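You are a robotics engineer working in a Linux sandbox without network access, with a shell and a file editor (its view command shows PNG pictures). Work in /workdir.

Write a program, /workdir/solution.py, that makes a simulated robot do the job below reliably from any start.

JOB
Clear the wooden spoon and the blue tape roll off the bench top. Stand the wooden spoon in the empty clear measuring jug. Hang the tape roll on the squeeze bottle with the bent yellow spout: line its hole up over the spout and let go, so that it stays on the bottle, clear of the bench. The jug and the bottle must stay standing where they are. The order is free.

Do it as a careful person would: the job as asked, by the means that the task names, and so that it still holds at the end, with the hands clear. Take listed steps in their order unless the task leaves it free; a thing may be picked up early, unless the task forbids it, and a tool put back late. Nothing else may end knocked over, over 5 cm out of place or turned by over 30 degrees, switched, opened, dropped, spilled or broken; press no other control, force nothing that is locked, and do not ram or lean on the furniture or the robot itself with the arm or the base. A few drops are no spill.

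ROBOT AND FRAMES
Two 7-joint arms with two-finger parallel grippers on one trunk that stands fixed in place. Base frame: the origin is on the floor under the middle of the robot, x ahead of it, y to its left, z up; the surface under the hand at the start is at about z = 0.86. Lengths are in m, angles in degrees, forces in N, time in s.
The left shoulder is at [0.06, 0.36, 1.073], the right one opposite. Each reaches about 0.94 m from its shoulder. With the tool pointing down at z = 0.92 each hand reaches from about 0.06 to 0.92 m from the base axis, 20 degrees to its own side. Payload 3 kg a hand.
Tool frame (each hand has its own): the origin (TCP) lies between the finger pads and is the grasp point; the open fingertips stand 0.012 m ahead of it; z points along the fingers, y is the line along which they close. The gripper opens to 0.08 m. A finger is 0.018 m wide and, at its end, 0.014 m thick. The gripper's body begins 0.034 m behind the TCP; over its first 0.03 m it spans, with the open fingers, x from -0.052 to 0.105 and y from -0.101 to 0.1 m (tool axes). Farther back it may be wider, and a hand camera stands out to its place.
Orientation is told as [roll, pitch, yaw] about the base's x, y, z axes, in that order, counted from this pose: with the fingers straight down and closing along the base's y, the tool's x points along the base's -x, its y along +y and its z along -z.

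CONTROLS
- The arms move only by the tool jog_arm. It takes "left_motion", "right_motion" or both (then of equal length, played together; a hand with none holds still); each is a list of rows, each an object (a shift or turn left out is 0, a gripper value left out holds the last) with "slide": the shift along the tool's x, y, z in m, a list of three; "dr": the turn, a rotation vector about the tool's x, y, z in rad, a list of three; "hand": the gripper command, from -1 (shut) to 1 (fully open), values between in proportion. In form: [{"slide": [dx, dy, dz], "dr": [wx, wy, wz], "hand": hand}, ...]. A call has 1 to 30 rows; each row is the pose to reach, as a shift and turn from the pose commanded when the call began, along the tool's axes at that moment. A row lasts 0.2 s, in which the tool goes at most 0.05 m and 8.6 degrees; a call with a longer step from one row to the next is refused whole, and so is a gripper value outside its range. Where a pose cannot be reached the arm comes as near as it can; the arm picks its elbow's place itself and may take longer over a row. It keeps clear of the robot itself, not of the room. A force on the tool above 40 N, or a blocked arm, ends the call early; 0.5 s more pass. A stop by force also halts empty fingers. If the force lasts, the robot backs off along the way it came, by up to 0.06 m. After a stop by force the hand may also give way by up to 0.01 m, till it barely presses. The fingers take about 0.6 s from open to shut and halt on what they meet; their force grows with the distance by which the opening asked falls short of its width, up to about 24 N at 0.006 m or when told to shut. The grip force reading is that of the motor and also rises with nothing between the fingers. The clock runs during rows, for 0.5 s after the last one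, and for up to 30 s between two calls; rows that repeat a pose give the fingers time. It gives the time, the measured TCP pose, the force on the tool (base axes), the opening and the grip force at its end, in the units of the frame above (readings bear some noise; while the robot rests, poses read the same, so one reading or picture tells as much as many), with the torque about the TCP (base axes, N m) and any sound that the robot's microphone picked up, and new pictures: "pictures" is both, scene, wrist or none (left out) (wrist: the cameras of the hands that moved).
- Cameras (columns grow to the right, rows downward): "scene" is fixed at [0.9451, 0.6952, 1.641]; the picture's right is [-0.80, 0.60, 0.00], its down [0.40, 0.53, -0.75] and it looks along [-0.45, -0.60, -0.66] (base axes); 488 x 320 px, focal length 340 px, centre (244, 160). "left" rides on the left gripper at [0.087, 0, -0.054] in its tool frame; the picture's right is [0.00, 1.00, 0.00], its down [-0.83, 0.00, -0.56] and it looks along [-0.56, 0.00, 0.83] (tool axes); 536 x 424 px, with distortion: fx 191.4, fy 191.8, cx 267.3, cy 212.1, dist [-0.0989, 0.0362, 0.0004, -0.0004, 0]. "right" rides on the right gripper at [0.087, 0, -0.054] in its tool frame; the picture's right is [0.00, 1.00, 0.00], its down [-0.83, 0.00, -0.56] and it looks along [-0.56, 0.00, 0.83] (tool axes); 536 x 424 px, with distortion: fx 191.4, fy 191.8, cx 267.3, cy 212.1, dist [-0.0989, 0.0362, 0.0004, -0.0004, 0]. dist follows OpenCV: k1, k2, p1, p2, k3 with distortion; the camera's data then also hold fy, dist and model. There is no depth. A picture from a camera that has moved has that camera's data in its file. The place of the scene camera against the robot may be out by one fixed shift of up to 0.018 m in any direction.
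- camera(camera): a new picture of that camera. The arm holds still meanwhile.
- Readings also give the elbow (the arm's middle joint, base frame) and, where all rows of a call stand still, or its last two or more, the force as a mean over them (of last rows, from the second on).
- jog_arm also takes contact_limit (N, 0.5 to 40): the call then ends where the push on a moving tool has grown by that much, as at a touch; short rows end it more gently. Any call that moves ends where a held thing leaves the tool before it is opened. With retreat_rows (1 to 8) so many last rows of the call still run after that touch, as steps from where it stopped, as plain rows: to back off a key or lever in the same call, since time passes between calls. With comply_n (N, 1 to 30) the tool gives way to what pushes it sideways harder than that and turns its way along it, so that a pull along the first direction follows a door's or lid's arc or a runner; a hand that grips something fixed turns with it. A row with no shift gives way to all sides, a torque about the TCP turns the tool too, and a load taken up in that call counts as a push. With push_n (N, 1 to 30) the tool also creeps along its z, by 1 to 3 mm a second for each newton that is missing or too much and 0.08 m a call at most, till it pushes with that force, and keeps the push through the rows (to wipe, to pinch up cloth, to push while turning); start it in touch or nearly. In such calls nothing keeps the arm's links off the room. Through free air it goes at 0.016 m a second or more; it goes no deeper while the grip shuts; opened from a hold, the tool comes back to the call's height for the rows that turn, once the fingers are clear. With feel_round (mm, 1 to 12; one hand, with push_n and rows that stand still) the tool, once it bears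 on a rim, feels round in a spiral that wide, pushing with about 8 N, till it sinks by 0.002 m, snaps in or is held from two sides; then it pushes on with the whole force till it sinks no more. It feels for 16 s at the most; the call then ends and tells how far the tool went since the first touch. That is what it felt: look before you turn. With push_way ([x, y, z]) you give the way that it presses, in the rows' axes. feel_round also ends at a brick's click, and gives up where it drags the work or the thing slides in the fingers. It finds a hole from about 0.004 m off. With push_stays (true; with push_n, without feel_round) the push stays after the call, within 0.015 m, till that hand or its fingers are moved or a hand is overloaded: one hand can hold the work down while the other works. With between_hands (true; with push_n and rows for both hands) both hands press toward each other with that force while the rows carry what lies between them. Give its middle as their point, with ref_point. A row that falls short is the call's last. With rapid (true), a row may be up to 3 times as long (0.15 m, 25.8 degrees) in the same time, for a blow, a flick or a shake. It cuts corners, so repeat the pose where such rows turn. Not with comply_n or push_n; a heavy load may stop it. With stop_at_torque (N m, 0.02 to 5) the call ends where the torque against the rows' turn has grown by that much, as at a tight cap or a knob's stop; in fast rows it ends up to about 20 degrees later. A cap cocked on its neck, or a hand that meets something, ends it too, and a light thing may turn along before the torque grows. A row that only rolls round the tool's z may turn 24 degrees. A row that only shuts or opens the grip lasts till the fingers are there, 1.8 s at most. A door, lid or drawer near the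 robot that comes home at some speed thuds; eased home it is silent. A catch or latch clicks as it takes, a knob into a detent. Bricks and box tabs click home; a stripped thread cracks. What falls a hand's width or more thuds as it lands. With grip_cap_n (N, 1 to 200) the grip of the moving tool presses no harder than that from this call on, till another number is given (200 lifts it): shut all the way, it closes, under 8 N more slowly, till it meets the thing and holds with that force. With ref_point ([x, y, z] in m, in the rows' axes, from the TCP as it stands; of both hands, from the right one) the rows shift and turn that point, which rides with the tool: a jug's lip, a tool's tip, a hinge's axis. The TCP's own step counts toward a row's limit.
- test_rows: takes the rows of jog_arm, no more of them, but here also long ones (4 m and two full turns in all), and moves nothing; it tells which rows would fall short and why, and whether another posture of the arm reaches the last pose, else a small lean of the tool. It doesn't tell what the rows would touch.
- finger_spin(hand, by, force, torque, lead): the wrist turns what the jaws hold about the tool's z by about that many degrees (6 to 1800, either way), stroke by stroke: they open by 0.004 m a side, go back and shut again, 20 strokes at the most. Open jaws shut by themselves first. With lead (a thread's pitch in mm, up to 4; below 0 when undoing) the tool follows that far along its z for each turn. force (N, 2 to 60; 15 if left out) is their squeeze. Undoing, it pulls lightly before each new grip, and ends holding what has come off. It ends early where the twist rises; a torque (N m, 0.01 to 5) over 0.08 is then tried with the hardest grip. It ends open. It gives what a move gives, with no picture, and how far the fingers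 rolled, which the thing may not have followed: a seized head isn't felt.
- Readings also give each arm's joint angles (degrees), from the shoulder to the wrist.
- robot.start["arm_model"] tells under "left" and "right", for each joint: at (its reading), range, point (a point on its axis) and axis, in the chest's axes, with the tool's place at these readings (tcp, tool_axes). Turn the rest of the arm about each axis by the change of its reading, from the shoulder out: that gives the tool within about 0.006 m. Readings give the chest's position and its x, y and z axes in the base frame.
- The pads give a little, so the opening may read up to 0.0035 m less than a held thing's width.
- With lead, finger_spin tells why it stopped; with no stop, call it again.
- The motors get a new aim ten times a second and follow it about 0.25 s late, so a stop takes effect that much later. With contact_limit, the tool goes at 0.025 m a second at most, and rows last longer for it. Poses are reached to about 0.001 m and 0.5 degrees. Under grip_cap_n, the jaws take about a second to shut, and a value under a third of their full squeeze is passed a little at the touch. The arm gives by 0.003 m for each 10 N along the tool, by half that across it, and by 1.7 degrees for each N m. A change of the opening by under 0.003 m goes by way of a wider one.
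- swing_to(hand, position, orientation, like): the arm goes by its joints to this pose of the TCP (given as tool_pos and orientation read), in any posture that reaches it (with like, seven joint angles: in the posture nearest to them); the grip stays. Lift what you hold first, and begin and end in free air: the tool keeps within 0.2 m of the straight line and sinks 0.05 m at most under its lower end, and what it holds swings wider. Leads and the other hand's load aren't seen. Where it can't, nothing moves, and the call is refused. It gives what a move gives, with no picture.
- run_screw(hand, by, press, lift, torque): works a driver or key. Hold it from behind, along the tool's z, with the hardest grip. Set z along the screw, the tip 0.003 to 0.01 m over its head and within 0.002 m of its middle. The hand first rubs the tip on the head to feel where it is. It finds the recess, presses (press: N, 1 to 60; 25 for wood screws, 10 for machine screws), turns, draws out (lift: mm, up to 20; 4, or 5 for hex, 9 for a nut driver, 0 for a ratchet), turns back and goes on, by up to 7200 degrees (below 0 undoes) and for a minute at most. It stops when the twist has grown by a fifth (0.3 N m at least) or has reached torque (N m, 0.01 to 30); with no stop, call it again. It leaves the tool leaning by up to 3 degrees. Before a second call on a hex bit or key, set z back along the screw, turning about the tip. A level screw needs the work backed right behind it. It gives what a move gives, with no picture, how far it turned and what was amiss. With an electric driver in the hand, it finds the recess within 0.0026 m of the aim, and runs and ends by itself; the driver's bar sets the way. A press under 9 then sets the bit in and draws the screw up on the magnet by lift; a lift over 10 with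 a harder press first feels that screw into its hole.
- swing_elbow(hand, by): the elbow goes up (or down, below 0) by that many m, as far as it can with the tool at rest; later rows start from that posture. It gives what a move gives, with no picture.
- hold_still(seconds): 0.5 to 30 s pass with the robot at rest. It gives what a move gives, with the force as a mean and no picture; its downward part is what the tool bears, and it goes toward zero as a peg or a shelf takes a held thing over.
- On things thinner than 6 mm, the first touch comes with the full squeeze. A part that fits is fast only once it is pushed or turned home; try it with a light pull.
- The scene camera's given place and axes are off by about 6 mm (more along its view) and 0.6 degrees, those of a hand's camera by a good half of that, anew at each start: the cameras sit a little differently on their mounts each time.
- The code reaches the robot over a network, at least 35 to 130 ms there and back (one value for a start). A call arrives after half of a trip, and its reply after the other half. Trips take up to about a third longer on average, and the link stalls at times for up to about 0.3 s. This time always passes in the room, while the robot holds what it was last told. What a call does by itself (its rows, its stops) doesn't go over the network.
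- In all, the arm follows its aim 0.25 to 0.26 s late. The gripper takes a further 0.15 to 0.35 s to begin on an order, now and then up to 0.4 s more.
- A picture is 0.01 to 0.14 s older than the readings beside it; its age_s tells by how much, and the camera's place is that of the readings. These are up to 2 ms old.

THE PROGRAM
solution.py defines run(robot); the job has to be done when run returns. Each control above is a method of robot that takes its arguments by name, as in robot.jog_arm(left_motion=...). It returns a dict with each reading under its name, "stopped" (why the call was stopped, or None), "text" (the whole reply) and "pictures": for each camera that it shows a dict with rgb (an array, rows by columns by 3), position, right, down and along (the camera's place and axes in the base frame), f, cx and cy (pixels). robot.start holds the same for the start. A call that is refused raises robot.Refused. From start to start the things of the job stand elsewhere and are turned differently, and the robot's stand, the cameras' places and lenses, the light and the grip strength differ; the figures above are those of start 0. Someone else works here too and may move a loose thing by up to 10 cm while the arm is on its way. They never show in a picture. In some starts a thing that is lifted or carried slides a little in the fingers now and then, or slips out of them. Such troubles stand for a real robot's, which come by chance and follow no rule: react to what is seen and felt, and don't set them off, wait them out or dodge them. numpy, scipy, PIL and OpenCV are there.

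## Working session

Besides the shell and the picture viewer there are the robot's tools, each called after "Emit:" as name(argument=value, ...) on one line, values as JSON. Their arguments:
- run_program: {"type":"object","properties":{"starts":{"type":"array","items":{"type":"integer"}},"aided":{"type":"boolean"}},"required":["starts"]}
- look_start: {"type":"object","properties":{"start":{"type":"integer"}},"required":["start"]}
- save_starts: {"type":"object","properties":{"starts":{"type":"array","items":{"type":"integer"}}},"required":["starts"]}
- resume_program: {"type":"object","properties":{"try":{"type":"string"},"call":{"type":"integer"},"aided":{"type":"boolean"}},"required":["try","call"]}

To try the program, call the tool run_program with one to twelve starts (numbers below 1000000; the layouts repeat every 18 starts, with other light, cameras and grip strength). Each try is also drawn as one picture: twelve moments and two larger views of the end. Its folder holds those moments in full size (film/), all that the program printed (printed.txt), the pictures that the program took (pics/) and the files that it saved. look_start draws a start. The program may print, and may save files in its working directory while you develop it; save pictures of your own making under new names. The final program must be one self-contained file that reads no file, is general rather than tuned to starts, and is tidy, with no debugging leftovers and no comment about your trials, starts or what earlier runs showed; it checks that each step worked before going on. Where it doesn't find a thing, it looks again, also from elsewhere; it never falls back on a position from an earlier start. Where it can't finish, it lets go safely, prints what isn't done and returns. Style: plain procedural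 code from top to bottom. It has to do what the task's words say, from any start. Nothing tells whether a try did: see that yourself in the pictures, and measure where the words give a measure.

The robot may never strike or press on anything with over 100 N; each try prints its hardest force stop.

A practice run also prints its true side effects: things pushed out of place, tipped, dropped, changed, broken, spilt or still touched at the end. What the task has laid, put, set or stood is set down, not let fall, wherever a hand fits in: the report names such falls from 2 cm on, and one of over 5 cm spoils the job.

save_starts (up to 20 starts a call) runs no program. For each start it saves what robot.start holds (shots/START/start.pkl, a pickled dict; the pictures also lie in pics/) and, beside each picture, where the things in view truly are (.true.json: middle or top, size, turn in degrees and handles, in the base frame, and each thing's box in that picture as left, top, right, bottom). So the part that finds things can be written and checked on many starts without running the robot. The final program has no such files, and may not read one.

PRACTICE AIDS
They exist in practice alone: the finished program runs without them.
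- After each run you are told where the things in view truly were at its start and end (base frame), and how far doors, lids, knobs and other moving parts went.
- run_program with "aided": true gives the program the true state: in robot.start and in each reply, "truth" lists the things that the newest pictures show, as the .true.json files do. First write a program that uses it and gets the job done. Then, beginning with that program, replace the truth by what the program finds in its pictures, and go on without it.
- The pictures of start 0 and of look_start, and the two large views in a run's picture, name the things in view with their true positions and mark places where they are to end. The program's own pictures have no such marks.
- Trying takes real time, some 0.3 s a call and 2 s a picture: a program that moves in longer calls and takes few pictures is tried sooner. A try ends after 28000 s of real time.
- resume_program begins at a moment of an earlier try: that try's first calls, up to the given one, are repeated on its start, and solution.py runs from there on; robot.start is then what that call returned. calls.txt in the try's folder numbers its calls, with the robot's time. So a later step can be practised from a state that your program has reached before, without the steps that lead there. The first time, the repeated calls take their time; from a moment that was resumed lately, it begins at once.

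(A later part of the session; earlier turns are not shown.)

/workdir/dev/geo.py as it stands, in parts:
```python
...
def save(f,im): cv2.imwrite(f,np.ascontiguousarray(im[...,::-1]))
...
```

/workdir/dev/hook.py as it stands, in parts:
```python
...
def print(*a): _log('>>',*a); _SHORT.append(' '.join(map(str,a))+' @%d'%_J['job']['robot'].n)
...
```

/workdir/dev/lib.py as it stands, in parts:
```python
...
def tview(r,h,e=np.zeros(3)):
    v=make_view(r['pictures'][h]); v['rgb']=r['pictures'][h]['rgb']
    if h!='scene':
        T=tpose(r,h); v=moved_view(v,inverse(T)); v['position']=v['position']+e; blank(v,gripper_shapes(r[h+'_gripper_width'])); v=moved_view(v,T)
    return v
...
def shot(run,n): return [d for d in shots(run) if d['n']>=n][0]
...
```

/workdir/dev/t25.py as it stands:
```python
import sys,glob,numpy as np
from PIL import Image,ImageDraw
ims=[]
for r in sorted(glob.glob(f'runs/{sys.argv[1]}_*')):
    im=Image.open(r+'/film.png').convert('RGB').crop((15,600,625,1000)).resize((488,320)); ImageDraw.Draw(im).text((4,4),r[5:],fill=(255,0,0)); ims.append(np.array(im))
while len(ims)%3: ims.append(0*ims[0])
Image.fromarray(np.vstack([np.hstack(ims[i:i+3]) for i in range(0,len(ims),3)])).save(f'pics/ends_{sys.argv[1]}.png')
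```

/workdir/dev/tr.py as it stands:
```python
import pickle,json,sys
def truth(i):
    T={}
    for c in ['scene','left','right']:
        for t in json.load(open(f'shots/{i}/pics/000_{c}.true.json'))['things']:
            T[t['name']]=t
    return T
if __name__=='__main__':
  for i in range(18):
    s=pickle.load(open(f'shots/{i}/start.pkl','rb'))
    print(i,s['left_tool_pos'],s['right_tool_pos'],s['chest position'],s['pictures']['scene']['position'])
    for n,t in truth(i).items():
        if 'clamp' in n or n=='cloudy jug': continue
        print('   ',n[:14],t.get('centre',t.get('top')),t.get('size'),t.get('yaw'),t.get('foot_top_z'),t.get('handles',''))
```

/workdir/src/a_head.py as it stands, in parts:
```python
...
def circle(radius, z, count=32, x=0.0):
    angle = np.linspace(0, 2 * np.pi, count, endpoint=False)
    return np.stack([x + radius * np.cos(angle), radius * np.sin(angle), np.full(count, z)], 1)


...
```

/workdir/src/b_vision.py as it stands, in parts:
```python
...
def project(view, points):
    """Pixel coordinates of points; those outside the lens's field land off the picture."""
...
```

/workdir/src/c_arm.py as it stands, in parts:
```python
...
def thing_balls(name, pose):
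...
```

View /workdir/pics/ends_042.png

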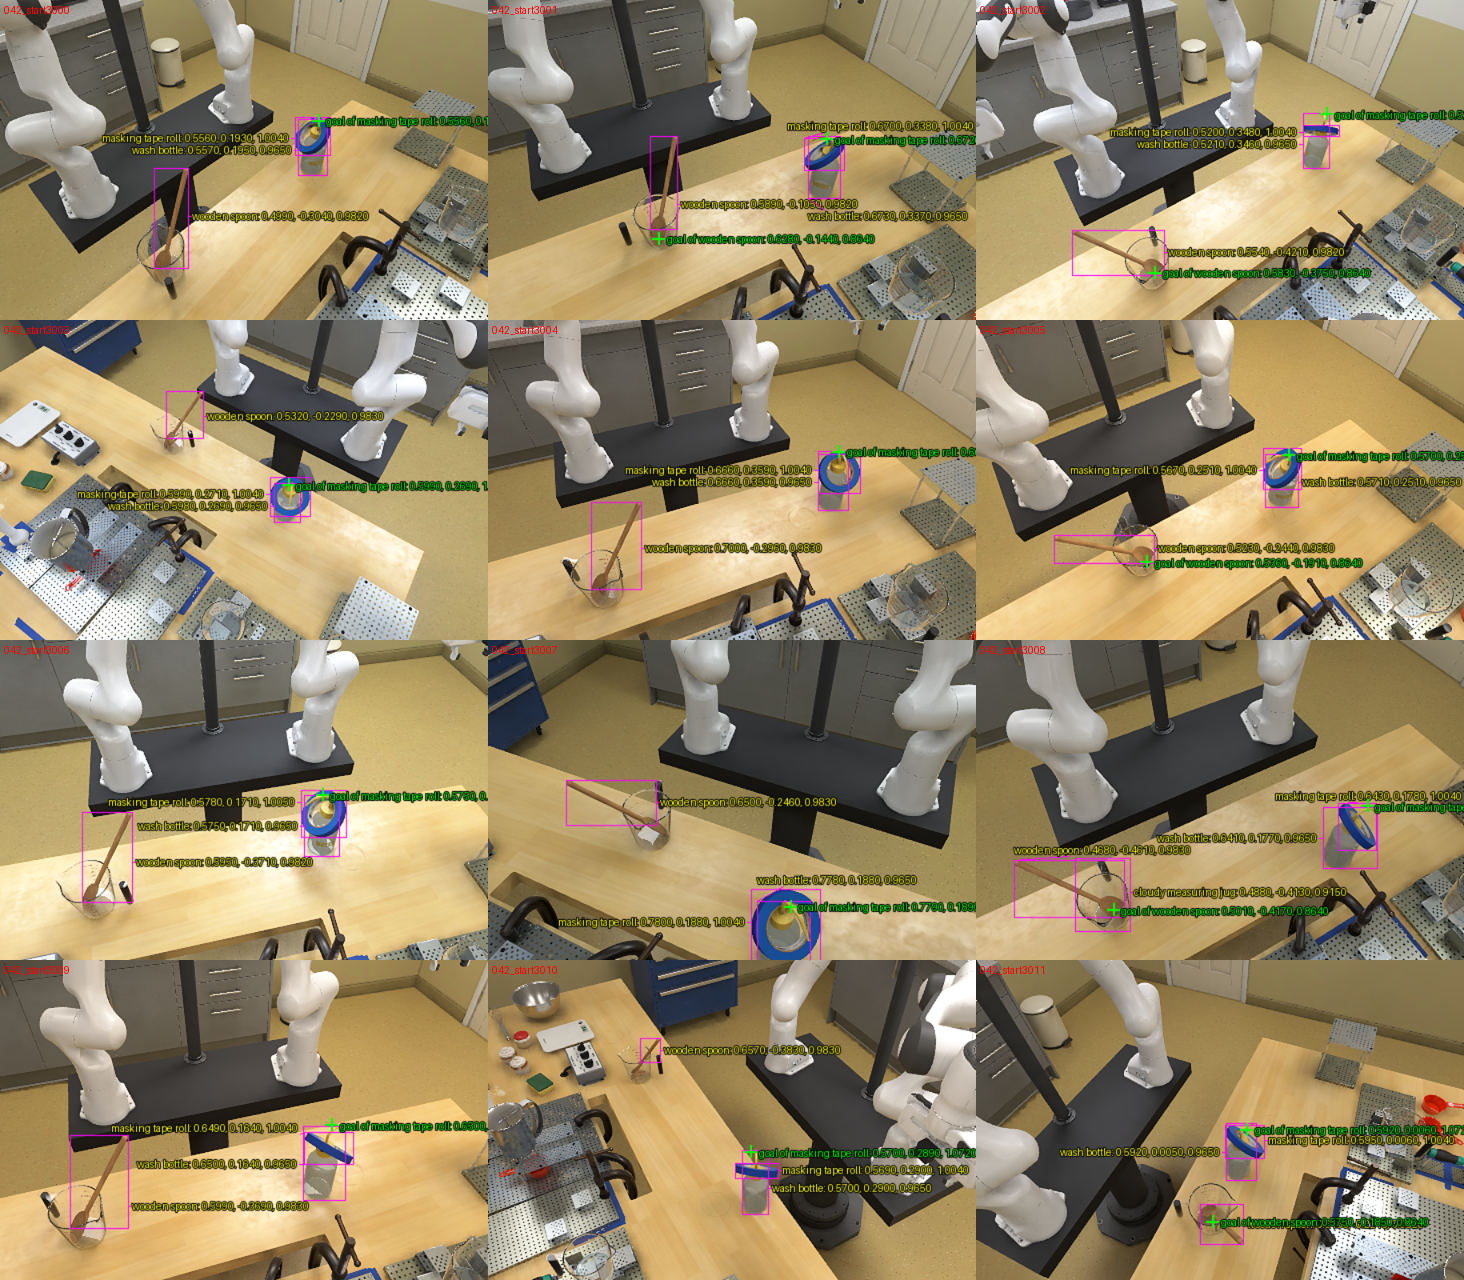

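Emit:
run_program(starts=[3012,3013,3014,3015,3016,3017,3031,3033,3034,3025,3029,3032])

```text
start 3012: the program ran to its end; ended at 205 s after 88 calls; force stops 0; side effects: none; picture: runs/043_start3012/film.png
truly, at the start (base frame, m): wooden spoon middle [0.628, -0.003, 0.868], turned 83.0 degrees; cloudy jug top [0.55, -0.426, 0.864], turned -151.0 degrees; masking tape roll middle [0.787, 0.382, 0.869], turned -171.0 degrees; wash bottle middle [0.73, 0.149, 0.965], turned -90.0 degrees; upright clamp handle middle [0.907, 0.019, 1.062], slid to 0.0 (shut 0.0, open -0.043); cloudy measuring jug middle [0.562, -0.42, 0.915], turned -151.0 degrees; upright clamp screw middle [0.918, 0.018, 0.986], turned to 7.3 degrees (shut 0.0, open 3700.0)
truly, at the end (base frame, m): wooden spoon middle [0.533, -0.478, 0.982], turned 74.0 degrees; masking tape roll middle [0.731, 0.151, 1.004], turned -175.0 degrees; wash bottle middle [0.73, 0.149, 0.965], turned -90.0 degrees
truly, parts that move: upright clamp handle slides from 0 (shut) to -43 (open) mm: 0 at the start, 0 to 0 on the way, 0 at the end; upright clamp screw turns from 0 (shut) to 3700 (open) degrees: 7.3 at the start, 7.3 to 7.3 on the way, 7.3 at the end; upright clamp pad slides from -58 (shut) to 42 (open) mm: 0.1 at the start, 0.1 to 0.1 on the way, 0.1 at the end; dispenser trigger turns from 0 (shut) to 8 (open) degrees: -0 at the start, -0 to -0 on the way, -0 at the end; upper belt switch turns from -50 (shut) to 50 (open) degrees: 0 at the start, 0 to 0 on the way, 0 at the end; lower belt switch turns from -50 (shut) to 50 (open) degrees: 0 at the start, 0 to 0 on the way, 0 at the end; belt speed switch turns from -45 (shut) to 45 (open) degrees: -45 at the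 start, -45 to -45 on the way, -45 at the end; middle clamp screw turns from 0 (shut) to 3700 (open) degrees: 7.3 at the start, 7.3 to 7.3 on the way, 7.3 at the end
Done: the spoon is at the jug. @88
Done: the tape is at the bottle. @88

start 3013: the program ran to its end; ended at 259 s after 108 calls; force stops 0; side effects: none; picture: runs/043_start3013/film.png
truly, at the start (base frame, m): wooden spoon middle [0.589, 0.099, 0.868], turned 113.0 degrees; cloudy jug top [0.751, -0.391, 0.864], turned 113.0 degrees; masking tape roll middle [0.862, 0.377, 0.869], turned -140.0 degrees; wash bottle middle [0.753, 0.163, 0.965], turned -179.0 degrees; cloudy measuring jug middle [0.756, -0.403, 0.915], turned 113.0 degrees; upright clamp handle middle [0.957, 0.019, 1.062], slid to 0.0 (shut 0.0, open -0.043)
truly, at the end (base frame, m): wooden spoon middle [0.805, -0.392, 0.982], turned 176.0 degrees; masking tape roll middle [0.755, 0.166, 1.004], turned 161.0 degrees; wash bottle middle [0.753, 0.163, 0.965], turned -179.0 degrees
truly, parts that move: upright clamp handle slides from 0 (shut) to -43 (open) mm: 0 at the start, 0 to 0 on the way, 0 at the end; upright clamp screw turns from 0 (shut) to 3700 (open) degrees: 7.3 at the start, 7.3 to 7.3 on the way, 7.3 at the end; upper belt switch turns from -50 (shut) to 50 (open) degrees: 0 at the start, 0 to 0 on the way, 0 at the end; lower belt switch turns from -50 (shut) to 50 (open) degrees: 0 at the start, 0 to 0 on the way, 0 at the end; belt speed switch turns from -45 (shut) to 45 (open) degrees: -45 at the start, -45 to -45 on the way, -45 at the end; upright clamp pad slides from -58 (shut) to 42 (open) mm: 0.1 at the start, 0.1 to 0.1 on the way, 0.1 at the end; middle clamp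 screw turns from 0 (shut) to 3700 (open) degrees: 7.3 at the start, 7.3 to 7.3 on the way, 7.3 at the end; dispenser trigger turns from 0 (shut) to 8 (open) degrees: -0 at the start, -0 to -0 on the way, -0 at the end
Setback: the spoon has been moved @19
Done: the spoon is at the jug. @108
Done: the tape is at the bottle. @108

start 3014: the program ran to its end; ended at 263 s after 109 calls; force stops 0; side effects: none; picture: runs/043_start3014/film.png
truly, at the start (base frame, m): wooden spoon middle [0.558, 0.012, 0.868], turned -89.0 degrees; cloudy jug top [0.585, -0.247, 0.864], turned 3.0 degrees; masking tape roll middle [0.72, 0.443, 0.869], turned -150.0 degrees; wash bottle middle [0.532, 0.226, 0.965], turned -168.0 degrees; cloudy measuring jug middle [0.572, -0.248, 0.915], turned 3.0 degrees; upright clamp handle middle [0.857, 0.069, 1.062], slid to 0.0 (shut 0.0, open -0.043)
truly, at the end (base frame, m): wooden spoon middle [0.627, -0.284, 0.982], turned 139.0 degrees; masking tape roll middle [0.532, 0.225, 1.004], turned -61.0 degrees; wash bottle middle [0.532, 0.226, 0.965], turned -168.0 degrees
truly, parts that move: upright clamp handle slides from 0 (shut) to -43 (open) mm: 0 at the start, 0 to 0 on the way, 0 at the end; upright clamp screw turns from 0 (shut) to 3700 (open) degrees: 7.3 at the start, 7.3 to 7.3 on the way, 7.3 at the end; upright clamp pad slides from -58 (shut) to 42 (open) mm: 0.1 at the start, 0.1 to 0.1 on the way, 0.1 at the end; dispenser trigger turns from 0 (shut) to 8 (open) degrees: -0 at the start, -0 to -0 on the way, -0 at the end; upper belt switch turns from -50 (shut) to 50 (open) degrees: 0 at the start, 0 to 0 on the way, 0 at the end; lower belt switch turns from -50 (shut) to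 50 (open) degrees: 0 at the start, 0 to 0 on the way, 0 at the end; belt speed switch turns from -45 (shut) to 45 (open) degrees: -45 at the start, -45 to -45 on the way, -45 at the end; middle clamp screw turns from 0 (shut) to 3700 (open) degrees: 7.3 at the start, 7.3 to 7.3 on the way, 7.3 at the end
Setback: the tape has been moved @55
Done: the spoon is at the jug. @109
Done: the tape is at the bottle. @109

start 3015: the program ran to its end; ended at 249 s after 106 calls; force stops 0; side effects: none; picture: runs/043_start3015/film.png
truly, at the start (base frame, m): wooden spoon middle [0.653, -0.141, 0.868], turned -87.0 degrees; cloudy jug top [0.537, -0.403, 0.864], turned -92.0 degrees; masking tape roll middle [0.654, 0.317, 0.869], turned 62.0 degrees; wash bottle middle [0.654, 0.162, 0.965], turned 180.0 degrees; cloudy measuring jug middle [0.537, -0.39, 0.915], turned -92.0 degrees; upright clamp handle middle [0.907, 0.019, 1.062], slid to 0.0 (shut 0.0, open -0.043)
truly, at the end (base frame, m): wooden spoon middle [0.509, -0.357, 0.983], turned -59.0 degrees; cloudy jug top [0.537, -0.404, 0.864], turned -92.0 degrees; masking tape roll middle [0.656, 0.162, 1.004], turned 57.0 degrees; wash bottle middle [0.654, 0.162, 0.965], turned -180.0 degrees
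truly, parts that move: upright clamp handle slides from 0 (shut) to -43 (open) mm: 0 at the start, 0 to 0 on the way, 0 at the end; upright clamp screw turns from 0 (shut) to 3700 (open) degrees: 7.3 at the start, 7.3 to 7.3 on the way, 7.3 at the end; upright clamp pad slides from -58 (shut) to 42 (open) mm: 0.1 at the start, 0.1 to 0.1 on the way, 0.1 at the end; dispenser trigger turns from 0 (shut) to 8 (open) degrees: -0 at the start, -0 to -0 on the way, -0 at the end; upper belt switch turns from -50 (shut) to 50 (open) degrees: 0 at the start, 0 to 0 on the way, 0 at the end; lower belt switch turns from -50 (shut) to 50 (open) degrees: 0 at the start, 0 to 0 on the way, 0 at the end; belt speed switch turns from -45 (shut) to 45 (open) degrees: -45 at the start, -45 to -45 on the way, -45 at the end; middle clamp screw turns from 0 (shut) to 3700 (open) degrees: 7.3 at the start, 7.3 to 7.3 on the way, 7.3 at the end
Setback: the tape has been moved @54
Done: the spoon is at the jug. @106
Done: the tape is at the bottle. @106

start 3016: the program ran to its end; ended at 270 s after 108 calls; force stops 0; side effects: none; picture: runs/043_start3016/film.png
truly, at the start (base frame, m): wooden spoon middle [0.601, 0.088, 0.868], turned -41.0 degrees; cloudy jug top [0.699, -0.253, 0.864], turned 79.0 degrees; masking tape roll middle [0.755, 0.367, 0.869], turned 148.0 degrees; wash bottle middle [0.78, 0.199, 0.965], turned -90.0 degrees; cloudy measuring jug middle [0.696, -0.266, 0.915], turned 79.0 degrees
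truly, at the end (base frame, m): wooden spoon middle [0.668, -0.208, 0.982], turned -56.0 degrees; cloudy jug top [0.699, -0.253, 0.864], turned 79.0 degrees; masking tape roll middle [0.78, 0.201, 1.004], turned -151.0 degrees; wash bottle middle [0.78, 0.199, 0.965], turned -90.0 degrees
truly, parts that move: upright clamp handle slides from 0 (shut) to -43 (open) mm: 0 at the start, 0 to 0 on the way, 0 at the end; upright clamp screw turns from 0 (shut) to 3700 (open) degrees: 7.3 at the start, 7.3 to 7.3 on the way, 7.3 at the end; upper belt switch turns from -50 (shut) to 50 (open) degrees: 0 at the start, 0 to 0 on the way, 0 at the end; lower belt switch turns from -50 (shut) to 50 (open) degrees: 0 at the start, 0 to 0 on the way, 0 at the end; belt speed switch turns from -45 (shut) to 45 (open) degrees: -45 at the start, -45 to -45 on the way, -45 at the end; upright clamp pad slides from -58 (shut) to 42 (open) mm: 0.1 at the start, 0.1 to 0.1 on the way, 0.1 at the end; dispenser trigger turns from 0 (shut) to 8 (open) degrees: -0 at the start, -0 to -0 on the way, -0 at the end
Setback: the tape has been moved @54
Done: the spoon is at the jug. @108
Done: the tape is at the bottle. @108

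start 3017: the program ran to its end; ended at 216 s after 89 calls; force stops 0; side effects: none; picture: runs/043_start3017/film.png
truly, at the start (base frame, m): wooden spoon middle [0.563, 0.124, 0.868], turned -131.0 degrees; cloudy jug top [0.559, -0.233, 0.864], turned -14.0 degrees; masking tape roll middle [0.557, 0.434, 0.869], turned -18.0 degrees; wash bottle middle [0.73, 0.249, 0.965], turned -90.0 degrees; cloudy measuring jug middle [0.546, -0.23, 0.915], turned -14.0 degrees; upright clamp handle middle [0.907, 0.119, 1.062], slid to 0.0 (shut 0.0, open -0.043)
truly, at the end (base frame, m): wooden spoon middle [0.539, -0.283, 0.983], turned 67.0 degrees; masking tape roll middle [0.731, 0.251, 1.004], turned -133.0 degrees; wash bottle middle [0.73, 0.249, 0.965], turned -90.0 degrees
truly, parts that move: upright clamp handle slides from 0 (shut) to -43 (open) mm: 0 at the start, 0 to 0 on the way, 0 at the end; upright clamp screw turns from 0 (shut) to 3700 (open) degrees: 7.3 at the start, 7.3 to 7.3 on the way, 7.3 at the end; upright clamp pad slides from -58 (shut) to 42 (open) mm: 0.1 at the start, 0.1 to 0.1 on the way, 0.1 at the end; dispenser trigger turns from 0 (shut) to 8 (open) degrees: -0 at the start, -0 to -0 on the way, -0 at the end; upper belt switch turns from -50 (shut) to 50 (open) degrees: 0 at the start, 0 to 0 on the way, 0 at the end; lower belt switch turns from -50 (shut) to 50 (open) degrees: 0 at the start, 0 to 0 on the way, 0 at the end; belt speed switch turns from -45 (shut) to 45 (open) degrees: -45 at the start, -45 to -45 on the way, -45 at the end; middle clamp screw turns from 0 (shut) to 3700 (open) degrees: 7.3 at the start, 7.3 to 7.3 on the way, 7.3 at the end
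Done: the spoon is at the jug. @89
Done: the tape is at the bottle. @89

start 3031: the program ran to its end; ended at 280 s after 115 calls; force stops 0; side effects: none; picture: runs/043_start3031/film.png
truly, at the start (base frame, m): wooden spoon middle [0.589, 0.099, 0.868], turned 113.0 degrees; cloudy jug top [0.751, -0.391, 0.864], turned 113.0 degrees; masking tape roll middle [0.862, 0.377, 0.869], turned -140.0 degrees; wash bottle middle [0.753, 0.163, 0.965], turned -179.0 degrees
truly, at the end (base frame, m): wooden spoon middle [0.731, -0.442, 0.982], turned 69.0 degrees; masking tape roll middle [0.755, 0.163, 1.004], turned -177.0 degrees; wash bottle middle [0.753, 0.163, 0.965], turned -179.0 degrees
truly, parts that move: upright clamp handle slides from 0 (shut) to -43 (open) mm: 0 at the start, 0 to 0 on the way, 0 at the end; upright clamp screw turns from 0 (shut) to 3700 (open) degrees: 7.3 at the start, 7.3 to 7.3 on the way, 7.3 at the end; upper belt switch turns from -50 (shut) to 50 (open) degrees: 0 at the start, 0 to 0 on the way, 0 at the end; lower belt switch turns from -50 (shut) to 50 (open) degrees: 0 at the start, 0 to 0 on the way, 0 at the end; belt speed switch turns from -45 (shut) to 45 (open) degrees: -45 at the start, -45 to -45 on the way, -45 at the end; upright clamp pad slides from -58 (shut) to 42 (open) mm: 0.1 at the start, 0.1 to 0.1 on the way, 0.1 at the end; dispenser trigger turns from 0 (shut) to 8 (open) degrees: -0 at the start, -0 to -0 on the way, -0 at the end; right clamp screw turns from 0 (shut) to 3700 (open) degrees: 7.3 at the start, 7.3 to 7.3 on the way, 7.3 at the end
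Setback: the tape cannot be brought home in this grip @57
Done: the spoon is at the jug. @115
Done: the tape is at the bottle. @115

start 3033: the program ran to its end; ended at 222 s after 91 calls; force stops 0; side effects: none; picture: runs/043_start3033/film.png
truly, at the start (base frame, m): wooden spoon middle [0.653, -0.141, 0.868], turned -87.0 degrees; cloudy jug top [0.537, -0.403, 0.864], turned -92.0 degrees; masking tape roll middle [0.654, 0.317, 0.869], turned 62.0 degrees; wash bottle middle [0.654, 0.162, 0.965], turned 180.0 degrees; cloudy measuring jug middle [0.537, -0.39, 0.915], turned -92.0 degrees
truly, at the end (base frame, m): wooden spoon middle [0.512, -0.355, 0.983], turned -61.0 degrees; cloudy jug top [0.537, -0.403, 0.864], turned -92.0 degrees; masking tape roll middle [0.656, 0.163, 1.004], turned -177.0 degrees; wash bottle middle [0.654, 0.162, 0.965], turned -180.0 degrees
truly, parts that move: upright clamp handle slides from 0 (shut) to -43 (open) mm: 0 at the start, 0 to 0 on the way, 0 at the end; upright clamp screw turns from 0 (shut) to 3700 (open) degrees: 7.3 at the start, 7.3 to 7.3 on the way, 7.3 at the end; upright clamp pad slides from -58 (shut) to 42 (open) mm: 0.1 at the start, 0.1 to 0.1 on the way, 0.1 at the end; dispenser trigger turns from 0 (shut) to 8 (open) degrees: -0 at the start, -0 to -0 on the way, -0 at the end; upper belt switch turns from -50 (shut) to 50 (open) degrees: 0 at the start, 0 to 0 on the way, 0 at the end; lower belt switch turns from -50 (shut) to 50 (open) degrees: 0 at the start, 0 to 0 on the way, 0 at the end; belt speed switch turns from -45 (shut) to 45 (open) degrees: -45 at the start, -45 to -45 on the way, -45 at the end; middle clamp screw turns from 0 (shut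) to 3700 (open) degrees: 7.3 at the start, 7.3 to 7.3 on the way, 7.3 at the end
Done: the spoon is at the jug. @91
Done: the tape is at the bottle. @91

start 3034: the program ran to its end; ended at 386 s after 153 calls; force stops 0; side effects: none; picture: runs/043_start3034/film.png
truly, at the start (base frame, m): wooden spoon middle [0.601, 0.088, 0.868], turned -41.0 degrees; cloudy jug top [0.699, -0.253, 0.864], turned 79.0 degrees; masking tape roll middle [0.755, 0.367, 0.869], turned 148.0 degrees; wash bottle middle [0.78, 0.199, 0.965], turned -90.0 degrees; cloudy measuring jug middle [0.696, -0.266, 0.915], turned 79.0 degrees
truly, at the end (base frame, m): wooden spoon middle [0.668, -0.207, 0.982], turned -56.0 degrees; masking tape roll middle [0.777, 0.2, 1.004], turned 42.0 degrees; wash bottle middle [0.78, 0.199, 0.965], turned -90.0 degrees
truly, parts that move: upright clamp handle slides from 0 (shut) to -43 (open) mm: 0 at the start, 0 to 0 on the way, 0 at the end; upright clamp screw turns from 0 (shut) to 3700 (open) degrees: 7.3 at the start, 7.3 to 7.3 on the way, 7.3 at the end; upper belt switch turns from -50 (shut) to 50 (open) degrees: 0 at the start, 0 to 0 on the way, 0 at the end; lower belt switch turns from -50 (shut) to 50 (open) degrees: 0 at the start, 0 to 0 on the way, 0 at the end; belt speed switch turns from -45 (shut) to 45 (open) degrees: -45 at the start, -45 to -45 on the way, -45 at the end; upright clamp pad slides from -58 (shut) to 42 (open) mm: 0.1 at the start, 0.1 to 0.1 on the way, 0.1 at the end; dispenser trigger turns from 0 (shut) to 8 (open) degrees: -0 at the start, -0 to -0 on the way, -0 at the end
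Setback: the tape has been moved @54
Setback: the tape is not in the fingers @76
Setback: the tape is not in the fingers @98
Done: the spoon is at the jug. @153
Done: the tape is at the bottle. @153

start 3025: the program ran to its end; ended at 747 s after 277 calls; force stops 0; side effects: none; picture: runs/043_start3025/film.png
truly, at the start (base frame, m): wooden spoon middle [0.783, -0.043, 0.868], turned -97.0 degrees; cloudy jug top [0.607, -0.212, 0.864], turned 15.0 degrees; masking tape roll middle [0.611, 0.215, 0.869], turned -138.0 degrees; wash bottle middle [0.779, 0.188, 0.965], turned -121.0 degrees; cloudy measuring jug middle [0.594, -0.215, 0.915], turned 15.0 degrees
truly, at the end (base frame, m): wooden spoon middle [0.646, -0.249, 0.983], turned 135.0 degrees; masking tape roll middle [0.775, 0.191, 1.004], turned 152.0 degrees; wash bottle middle [0.779, 0.188, 0.965], turned -121.0 degrees
truly, parts that move: upright clamp handle slides from 0 (shut) to -43 (open) mm: 0 at the start, 0 to 0 on the way, 0 at the end; upright clamp screw turns from 0 (shut) to 3700 (open) degrees: 7.3 at the start, 7.3 to 7.3 on the way, 7.3 at the end; upper belt switch turns from -50 (shut) to 50 (open) degrees: 0 at the start, 0 to 0 on the way, 0 at the end; lower belt switch turns from -50 (shut) to 50 (open) degrees: 0 at the start, 0 to 0 on the way, 0 at the end; belt speed switch turns from -45 (shut) to 45 (open) degrees: -45 at the start, -45 to -45 on the way, -45 at the end; upright clamp pad slides from -58 (shut) to 42 (open) mm: 0.1 at the start, 0.1 to 0.1 on the way, 0.1 at the end; middle clamp screw turns from 0 (shut) to 3700 (open) degrees: 7.3 at the start, 7.3 to 7.3 on the way, 7.3 at the end; right clamp screw turns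 from 0 (shut) to 3700 (open) degrees: 7.3 at the start, 7.3 to 7.3 on the way, 7.3 at the end
Setback: the jug is not where it was @48
Setback: the spoon is not in the fingers @75
Setback: the spoon has been moved @96
Setback: the spoon is not in the fingers @120
Setback: the tape is not in the fingers @178
Setback: the tape is not in the fingers @200
Setback: the tape is not in the fingers @223
Done: the spoon is at the jug. @277
Done: the tape is at the bottle. @277

start 3029: the program ran to its end; ended at 288 s after 114 calls; force stops 0; side effects: none; picture: runs/043_start3029/film.png
truly, at the start (base frame, m): wooden spoon middle [0.732, -0.047, 0.868], turned -91.0 degrees; cloudy jug top [0.575, -0.185, 0.864], turned 21.0 degrees; masking tape roll middle [0.743, 0.331, 0.869], turned -23.0 degrees; wash bottle middle [0.592, 0.005, 0.965], turned -108.0 degrees; cloudy measuring jug middle [0.563, -0.19, 0.915], turned 21.0 degrees
truly, at the end (base frame, m): wooden spoon middle [0.617, -0.22, 0.983], turned 140.0 degrees; masking tape roll middle [0.594, 0.006, 1.004], turned -84.0 degrees; wash bottle middle [0.592, 0.005, 0.965], turned -108.0 degrees
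truly, parts that move: upright clamp handle slides from 0 (shut) to -43 (open) mm: 0 at the start, 0 to 0 on the way, 0 at the end; upright clamp screw turns from 0 (shut) to 3700 (open) degrees: 7.3 at the start, 7.3 to 7.3 on the way, 7.3 at the end; upright clamp pad slides from -58 (shut) to 42 (open) mm: 0.1 at the start, 0.1 to 0.1 on the way, 0.1 at the end; dispenser trigger turns from 0 (shut) to 8 (open) degrees: -0 at the start, -0 to -0 on the way, -0 at the end; upper belt switch turns from -50 (shut) to 50 (open) degrees: 0 at the start, 0 to 0 on the way, 0 at the end; lower belt switch turns from -50 (shut) to 50 (open) degrees: 0 at the start, 0 to 0 on the way, 0 at the end; belt speed switch turns from -45 (shut) to 45 (open) degrees: -45 at the start, -45 to -45 on the way, -45 at the end; middle clamp screw turns from 0 (shut) to 3700 (open) degrees: 7.3 at the start, 7.3 to 7.3 on the way, 7.3 at the end
Done: the spoon is at the jug. @114
Done: the tape is at the bottle. @114

start 3032: the program ran to its end; ended at 253 s after 101 calls; force stops 0; side effects: none; picture: runs/043_start3032/film.png
truly, at the start (base frame, m): wooden spoon middle [0.558, 0.012, 0.868], turned -89.0 degrees; cloudy jug top [0.585, -0.247, 0.864], turned 3.0 degrees; masking tape roll middle [0.72, 0.443, 0.869], turned -150.0 degrees; wash bottle middle [0.532, 0.226, 0.965], turned -168.0 degrees; cloudy measuring jug middle [0.572, -0.248, 0.915], turned 3.0 degrees
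truly, at the end (base frame, m): wooden spoon middle [0.626, -0.283, 0.982], turned 140.0 degrees; masking tape roll middle [0.532, 0.23, 1.004], turned 170.0 degrees; wash bottle middle [0.532, 0.226, 0.965], turned -168.0 degrees
truly, parts that move: upright clamp handle slides from 0 (shut) to -43 (open) mm: 0 at the start, 0 to 0 on the way, 0 at the end; upright clamp screw turns from 0 (shut) to 3700 (open) degrees: 7.3 at the start, 7.3 to 7.3 on the way, 7.3 at the end; upright clamp pad slides from -58 (shut) to 42 (open) mm: 0.1 at the start, 0.1 to 0.1 on the way, 0.1 at the end; dispenser trigger turns from 0 (shut) to 8 (open) degrees: -0 at the start, -0 to -0 on the way, -0 at the end; upper belt switch turns from -50 (shut) to 50 (open) degrees: 0 at the start, 0 to 0 on the way, 0 at the end; lower belt switch turns from -50 (shut) to 50 (open) degrees: 0 at the start, 0 to 0 on the way, 0 at the end; belt speed switch turns from -45 (shut) to 45 (open) degrees: -45 at the start, -45 to -45 on the way, -45 at the end; middle clamp screw turns from 0 (shut) to 3700 (open) degrees: 7.3 at the start, 7.3 to 7.3 on the way, 7.3 at the end
Setback: the tape has shifted in the fingers @68
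Done: the spoon is at the jug. @101
Done: the tape is at the bottle. @101
```

```bash
cd /workdir; OMP_NUM_THREADS=1 python3 dev/t25.py 043; grep -v "^plan\|locate bottle\|locate jug" runs/043_start3025/log.txt | cut -c1-130 | sed -n 1,75p; grep -h "not in\|left the" -B0 runs/043_start3034/log.txt | cut -c1-120
```

```text
  locate spoon [ 0.783 -0.045  0.866] 0.76
  locate tape [0.611 0.215 0.869] 0.9
slide cost 8.6 ('right', [0.04, 0.0, 0.014], [0.006, -0.103, 0.014])
  refit 17 spoon s0.68 [-0.2 -0.6] -0.1 
  refit 19 spoon s0.63 [ 0.9 -0.1] 0.7 
STOP 20 60.7 stopped in row 10 (right hand): the force on the tool changed by as much as was asked; the commanded pose now lies on
  locate spoon [ 0.738 -0.022  0.866] 0.78
  locate tape [0.611 0.214 0.869] 0.91
  swing 38 1.5s [-1.  0.  1. -1. -1.  0.  0.] [0.1 0.  0.1]
  refit 39 spoon s0.82 [ 1.5 -0.9] 0.0 
  refit 41 spoon s0.76 [-0.6 -0.4] 0.1 
  held spoon s0.94 [53.2 -0.5 17.6] turn [-0.   1.2  0.3] w 0.0111 
place 20 [ 38.  37.  11.  71. -16.  20.  11.]
  held spoon s0.89 [52.1  0.3 22.3] turn [ 0.  -2.3 -0.2] w 0.011 
  refit 48 jug s0.00 [0. 0.] 0.0 
>> Setback: the jug is not where it was
  swing 51 1.3s [ 0.  0. -0. -0.  0.  0. -0.] [-0.2 -0.2  0.2]
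  locate spoon [0.607 0.002 0.866] 0.72 0.03
  locate tape [0.611 0.215 0.869] 0.9
  refit 70 spoon s0.71 [2.7 2.1] -0.3 
  refit 72 spoon s0.70 [ 0.1 -0.1] -0.1 
STOP 75 211.7 stopped in row 8 (left hand): the held thing left the tool; the commanded pose is now the measured one
>> Setback: the spoon is not in the fingers
  locate spoon [0.608 0.003 0.866] 0.73 0.04
  locate tape [0.611 0.214 0.869] 0.89
  swing 93 1.4s [ 1.  1. -2. -1.  2.  1. -0.] [ 0.2 -0.3  0.3]
  refit 94 spoon s0.71 [4.2 3. ] -0.0 
  refit 96 spoon s0.00 [ 2.9 -4.6] -1.6 
>> Setback: the spoon has been moved
  locate spoon [ 0.651 -0.057  0.866] 0.73 0.03
  locate tape [0.611 0.214 0.869] 0.9
  swing 114 1.1s [-1.  0.  1. -0. -1.  0.  0.] [0.  0.4 0. ]
  refit 115 spoon s0.80 [2.1 2.4] -0.2 
  refit 117 spoon s0.69 [1.  0.4] 0.1 
STOP 120 335.1 stopped in row 9 (left hand): the held thing left the tool; the commanded pose is now the measured one
>> Setback: the spoon is not in the fingers
  locate spoon [ 0.652 -0.056  0.866] 0.73 0.03
  locate tape [0.611 0.214 0.869] 0.9
  refit 137 spoon s0.78 [2.3 2.3] -0.1 
  refit 139 spoon s0.72 [0.5 0.1] -0.0 
  held spoon s0.94 [-83.    0.3  22.2] turn [-0.   0.1 -0.1] w 0.0113 
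place 20 [  44.   41.    4.   59.   -6.   28. -176.]
  held spoon s0.91 [-81.9  -1.1  24.4] turn [0.  0.7 0.2] w 0.0114 
  refit 146 jug s0.75 [ 3.1 -0.2] 0.0 
place 20 [  44.   42.    4.   58.   -6.   30. -176.]
  swing 148 1.5s [-1.  0.  2. -0. -1.  0.  1.] [-0.1  0.2  0.4]
  held spoon s0.92 [-82.2  -0.3  25.7] turn [0.  0.6 0. ] w 0.0113 
  held spoon s0.96 [-82.1  -0.9  24.8] turn [-0.  -0.4 -0. ] w 0.0113 
  held spoon s0.96 [-81.7  -1.1  24.8] turn [0. 0. 0.] w 0.0113 
  locate spoon [ 0.646 -0.249  0.983] 0.25 0.81
  locate tape [0.611 0.214 0.869] 0.9
  refit 173 tape s0.97 [-0.9  1.3] 0.0 
  refit 175 tape s0.96 [0.1 0.4] 0.0 
STOP 178 482.7 stopped in row 9 (left hand): the held thing left the tool; the commanded pose is now the measured one
>> Setback: the tape is not in the fingers
  locate spoon [ 0.646 -0.25   0.984] 0.25 0.82
  locate tape [0.591 0.213 0.869] 0.87 0.06
  refit 195 tape s0.97 [-0.   0.4] 0.0 
  refit 197 tape s0.92 [-0.2  0.8] 0.0 
STOP 200 546.0 stopped in row 8 (left hand): the held thing left the tool; the commanded pose is now the measured one
>> Setback: the tape is not in the fingers
  locate spoon [ 0.646 -0.249  0.983] 0.26 0.81
  locate tape [0.591 0.212 0.869] 0.89 0.01
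  swing 217 1.5s [-1.  0.  0. -0.  0. -0. -0.] [ 0.  -0.6  0.2]
  refit 218 tape s0.94 [-1.   1.5] 0.0 
  refit 220 tape s0.89 [-0.  -0.1] 0.0 
STOP 223 609.0 stopped in row 9 (left hand): the held thing left the tool; the commanded pose is now the measured one
>> Setback: the tape is not in the fingers
  locate spoon [ 0.646 -0.249  0.983] 0.26 0.81
  locate tape [0.586 0.212 0.869] 0.88 0.07
  swing 240 1.1s [-2.  0.  3.  0. -1. -0.  1.] [ 0.  -0.2 -0.2]
  refit 241 tape s0.97 [-0.9  1.7] 0.0 
  refit 243 tape s0.95 [ 0.2 -0.1] 0.0 
  held tape s0.99 [-1.3 48.7  8. ] turn [ 0.4 -0.1  0.1] w 0.0225 
place 0 [  -6.   30.   22.   69.  -11.   82. -105.]
STOP 76 187.6 stopped in row 8 (left hand): the held thing left the tool; the commanded pose is now the measured one
>> Setback: the tape is not in the fingers
--
STOP 98 249.7 stopped in row 9 (left hand): the held thing left the tool; the commanded pose is now the measured one
>> Setback: the tape is not in the fingers
```

View /workdir/pics/ends_043.png

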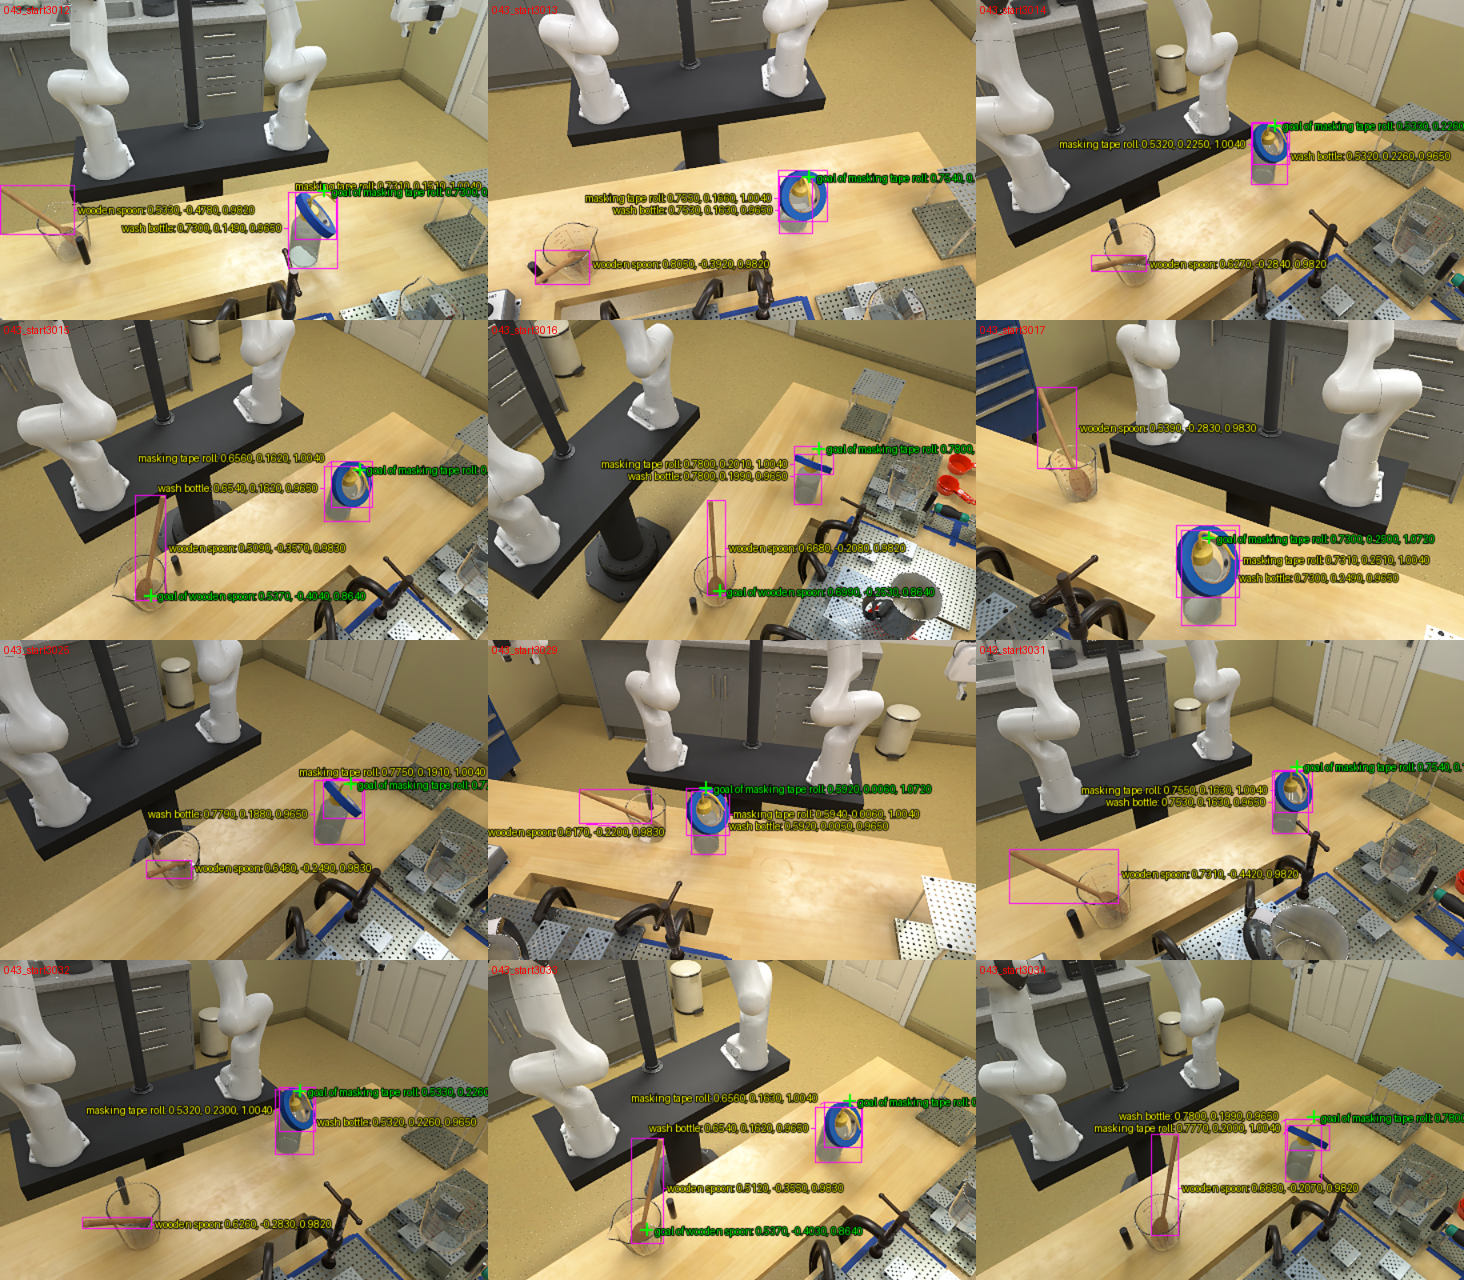

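```bash
cd /workdir; cat > dev/t47.py <<'EOF'
from lib import *
ims=[]
for n in map(int,sys.argv[2:]):
    d=shot(sys.argv[1],n); h=list(d['pictures'])[0]; v=tview(d,h,d['cam'][h]); im=np.ascontiguousarray(v['rgb']).copy()
    print(d['n'],h,d[h+'_tool_pos'],d[h+'_orientation'],d[h+'_joint angles'])
    for nm,p in d['things'].items():
        for u in project(v,thing_balls(nm,p)[:,:3]): cv2.circle(im,tuple(int(x) for x in u),1,(255,0,0),-1)
    ims.append(im)
save('pics/t47.png',np.hstack(ims))
EOF
OMP_NUM_THREADS=1 python3 dev/t47.py 043_start3025 46 48; sed -n 34,42p runs/043_start3025/all.txt | cut -c1-120
```

```text
48 left [0.7272, -0.2623, 1.2065] [-0.3, -53.2, -44.8] [42.6, 57.7, 0.5, 31.6, 2.6, 37.6, -3.5]
48 left [0.7272, -0.2623, 1.2065] [-0.3, -53.2, -44.8] [42.6, 57.7, 0.5, 31.6, 2.6, 37.6, -3.5]
49 t139.0 l 4 [0.7273, -0.2623, 1.2066] [-0.3, -53.2, -44.7] F[-0.3, 0.0, 0.1] w0.011 g21.8 0
50 t145.0 l 24 [0.6511, 0.0333, 0.9652] [-0.1, 8.1, 36.1] F[-0.2, -0.8, -0.2] w0.011 g21.7 0
52 t152.1 l 26 [0.6511, 0.0341, 0.8771] [0.0, 8.0, 36.2] F[0.1, 0.1, 0.9] w0.011 g22.0 0
53 t153.7 l 2 [0.6511, 0.0341, 0.8772] [0.0, 8.0, 36.2] F[0.4, -0.7, -0.3] w0.0399 g0.0 0
54 t156.1 l 9 [0.6513, 0.0332, 0.9648] [0.0, 8.0, 36.2] F[0.4, -1.1, -0.5] w0.0399 g0.1 0
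55 t161.5 l 23 [0.3491, 0.621, 1.2709] [0.3, -0.2, -0.2] F[0.2, -0.4, 1.0] w0.0399 g0.0 0
56 t163.1 l 2 [0.3492, 0.621, 1.2709] [0.3, -0.2, -0.2] F[-0.7, -0.8, 0.1] w0.0801 g0.1 0
57 t164.1 r 2 [0.3523, -0.6208, 1.2701] [0.0, 0.2, 0.3] F[0.0, 0.4, 0.2] w0.0798 g0.1 0
58 t168.6 l 19 [0.6502, 0.1, 1.2061] [-0.1, 15.0, 0.2] F[-1.0, 0.9, 0.5] w0.0801 g0.0 0
```

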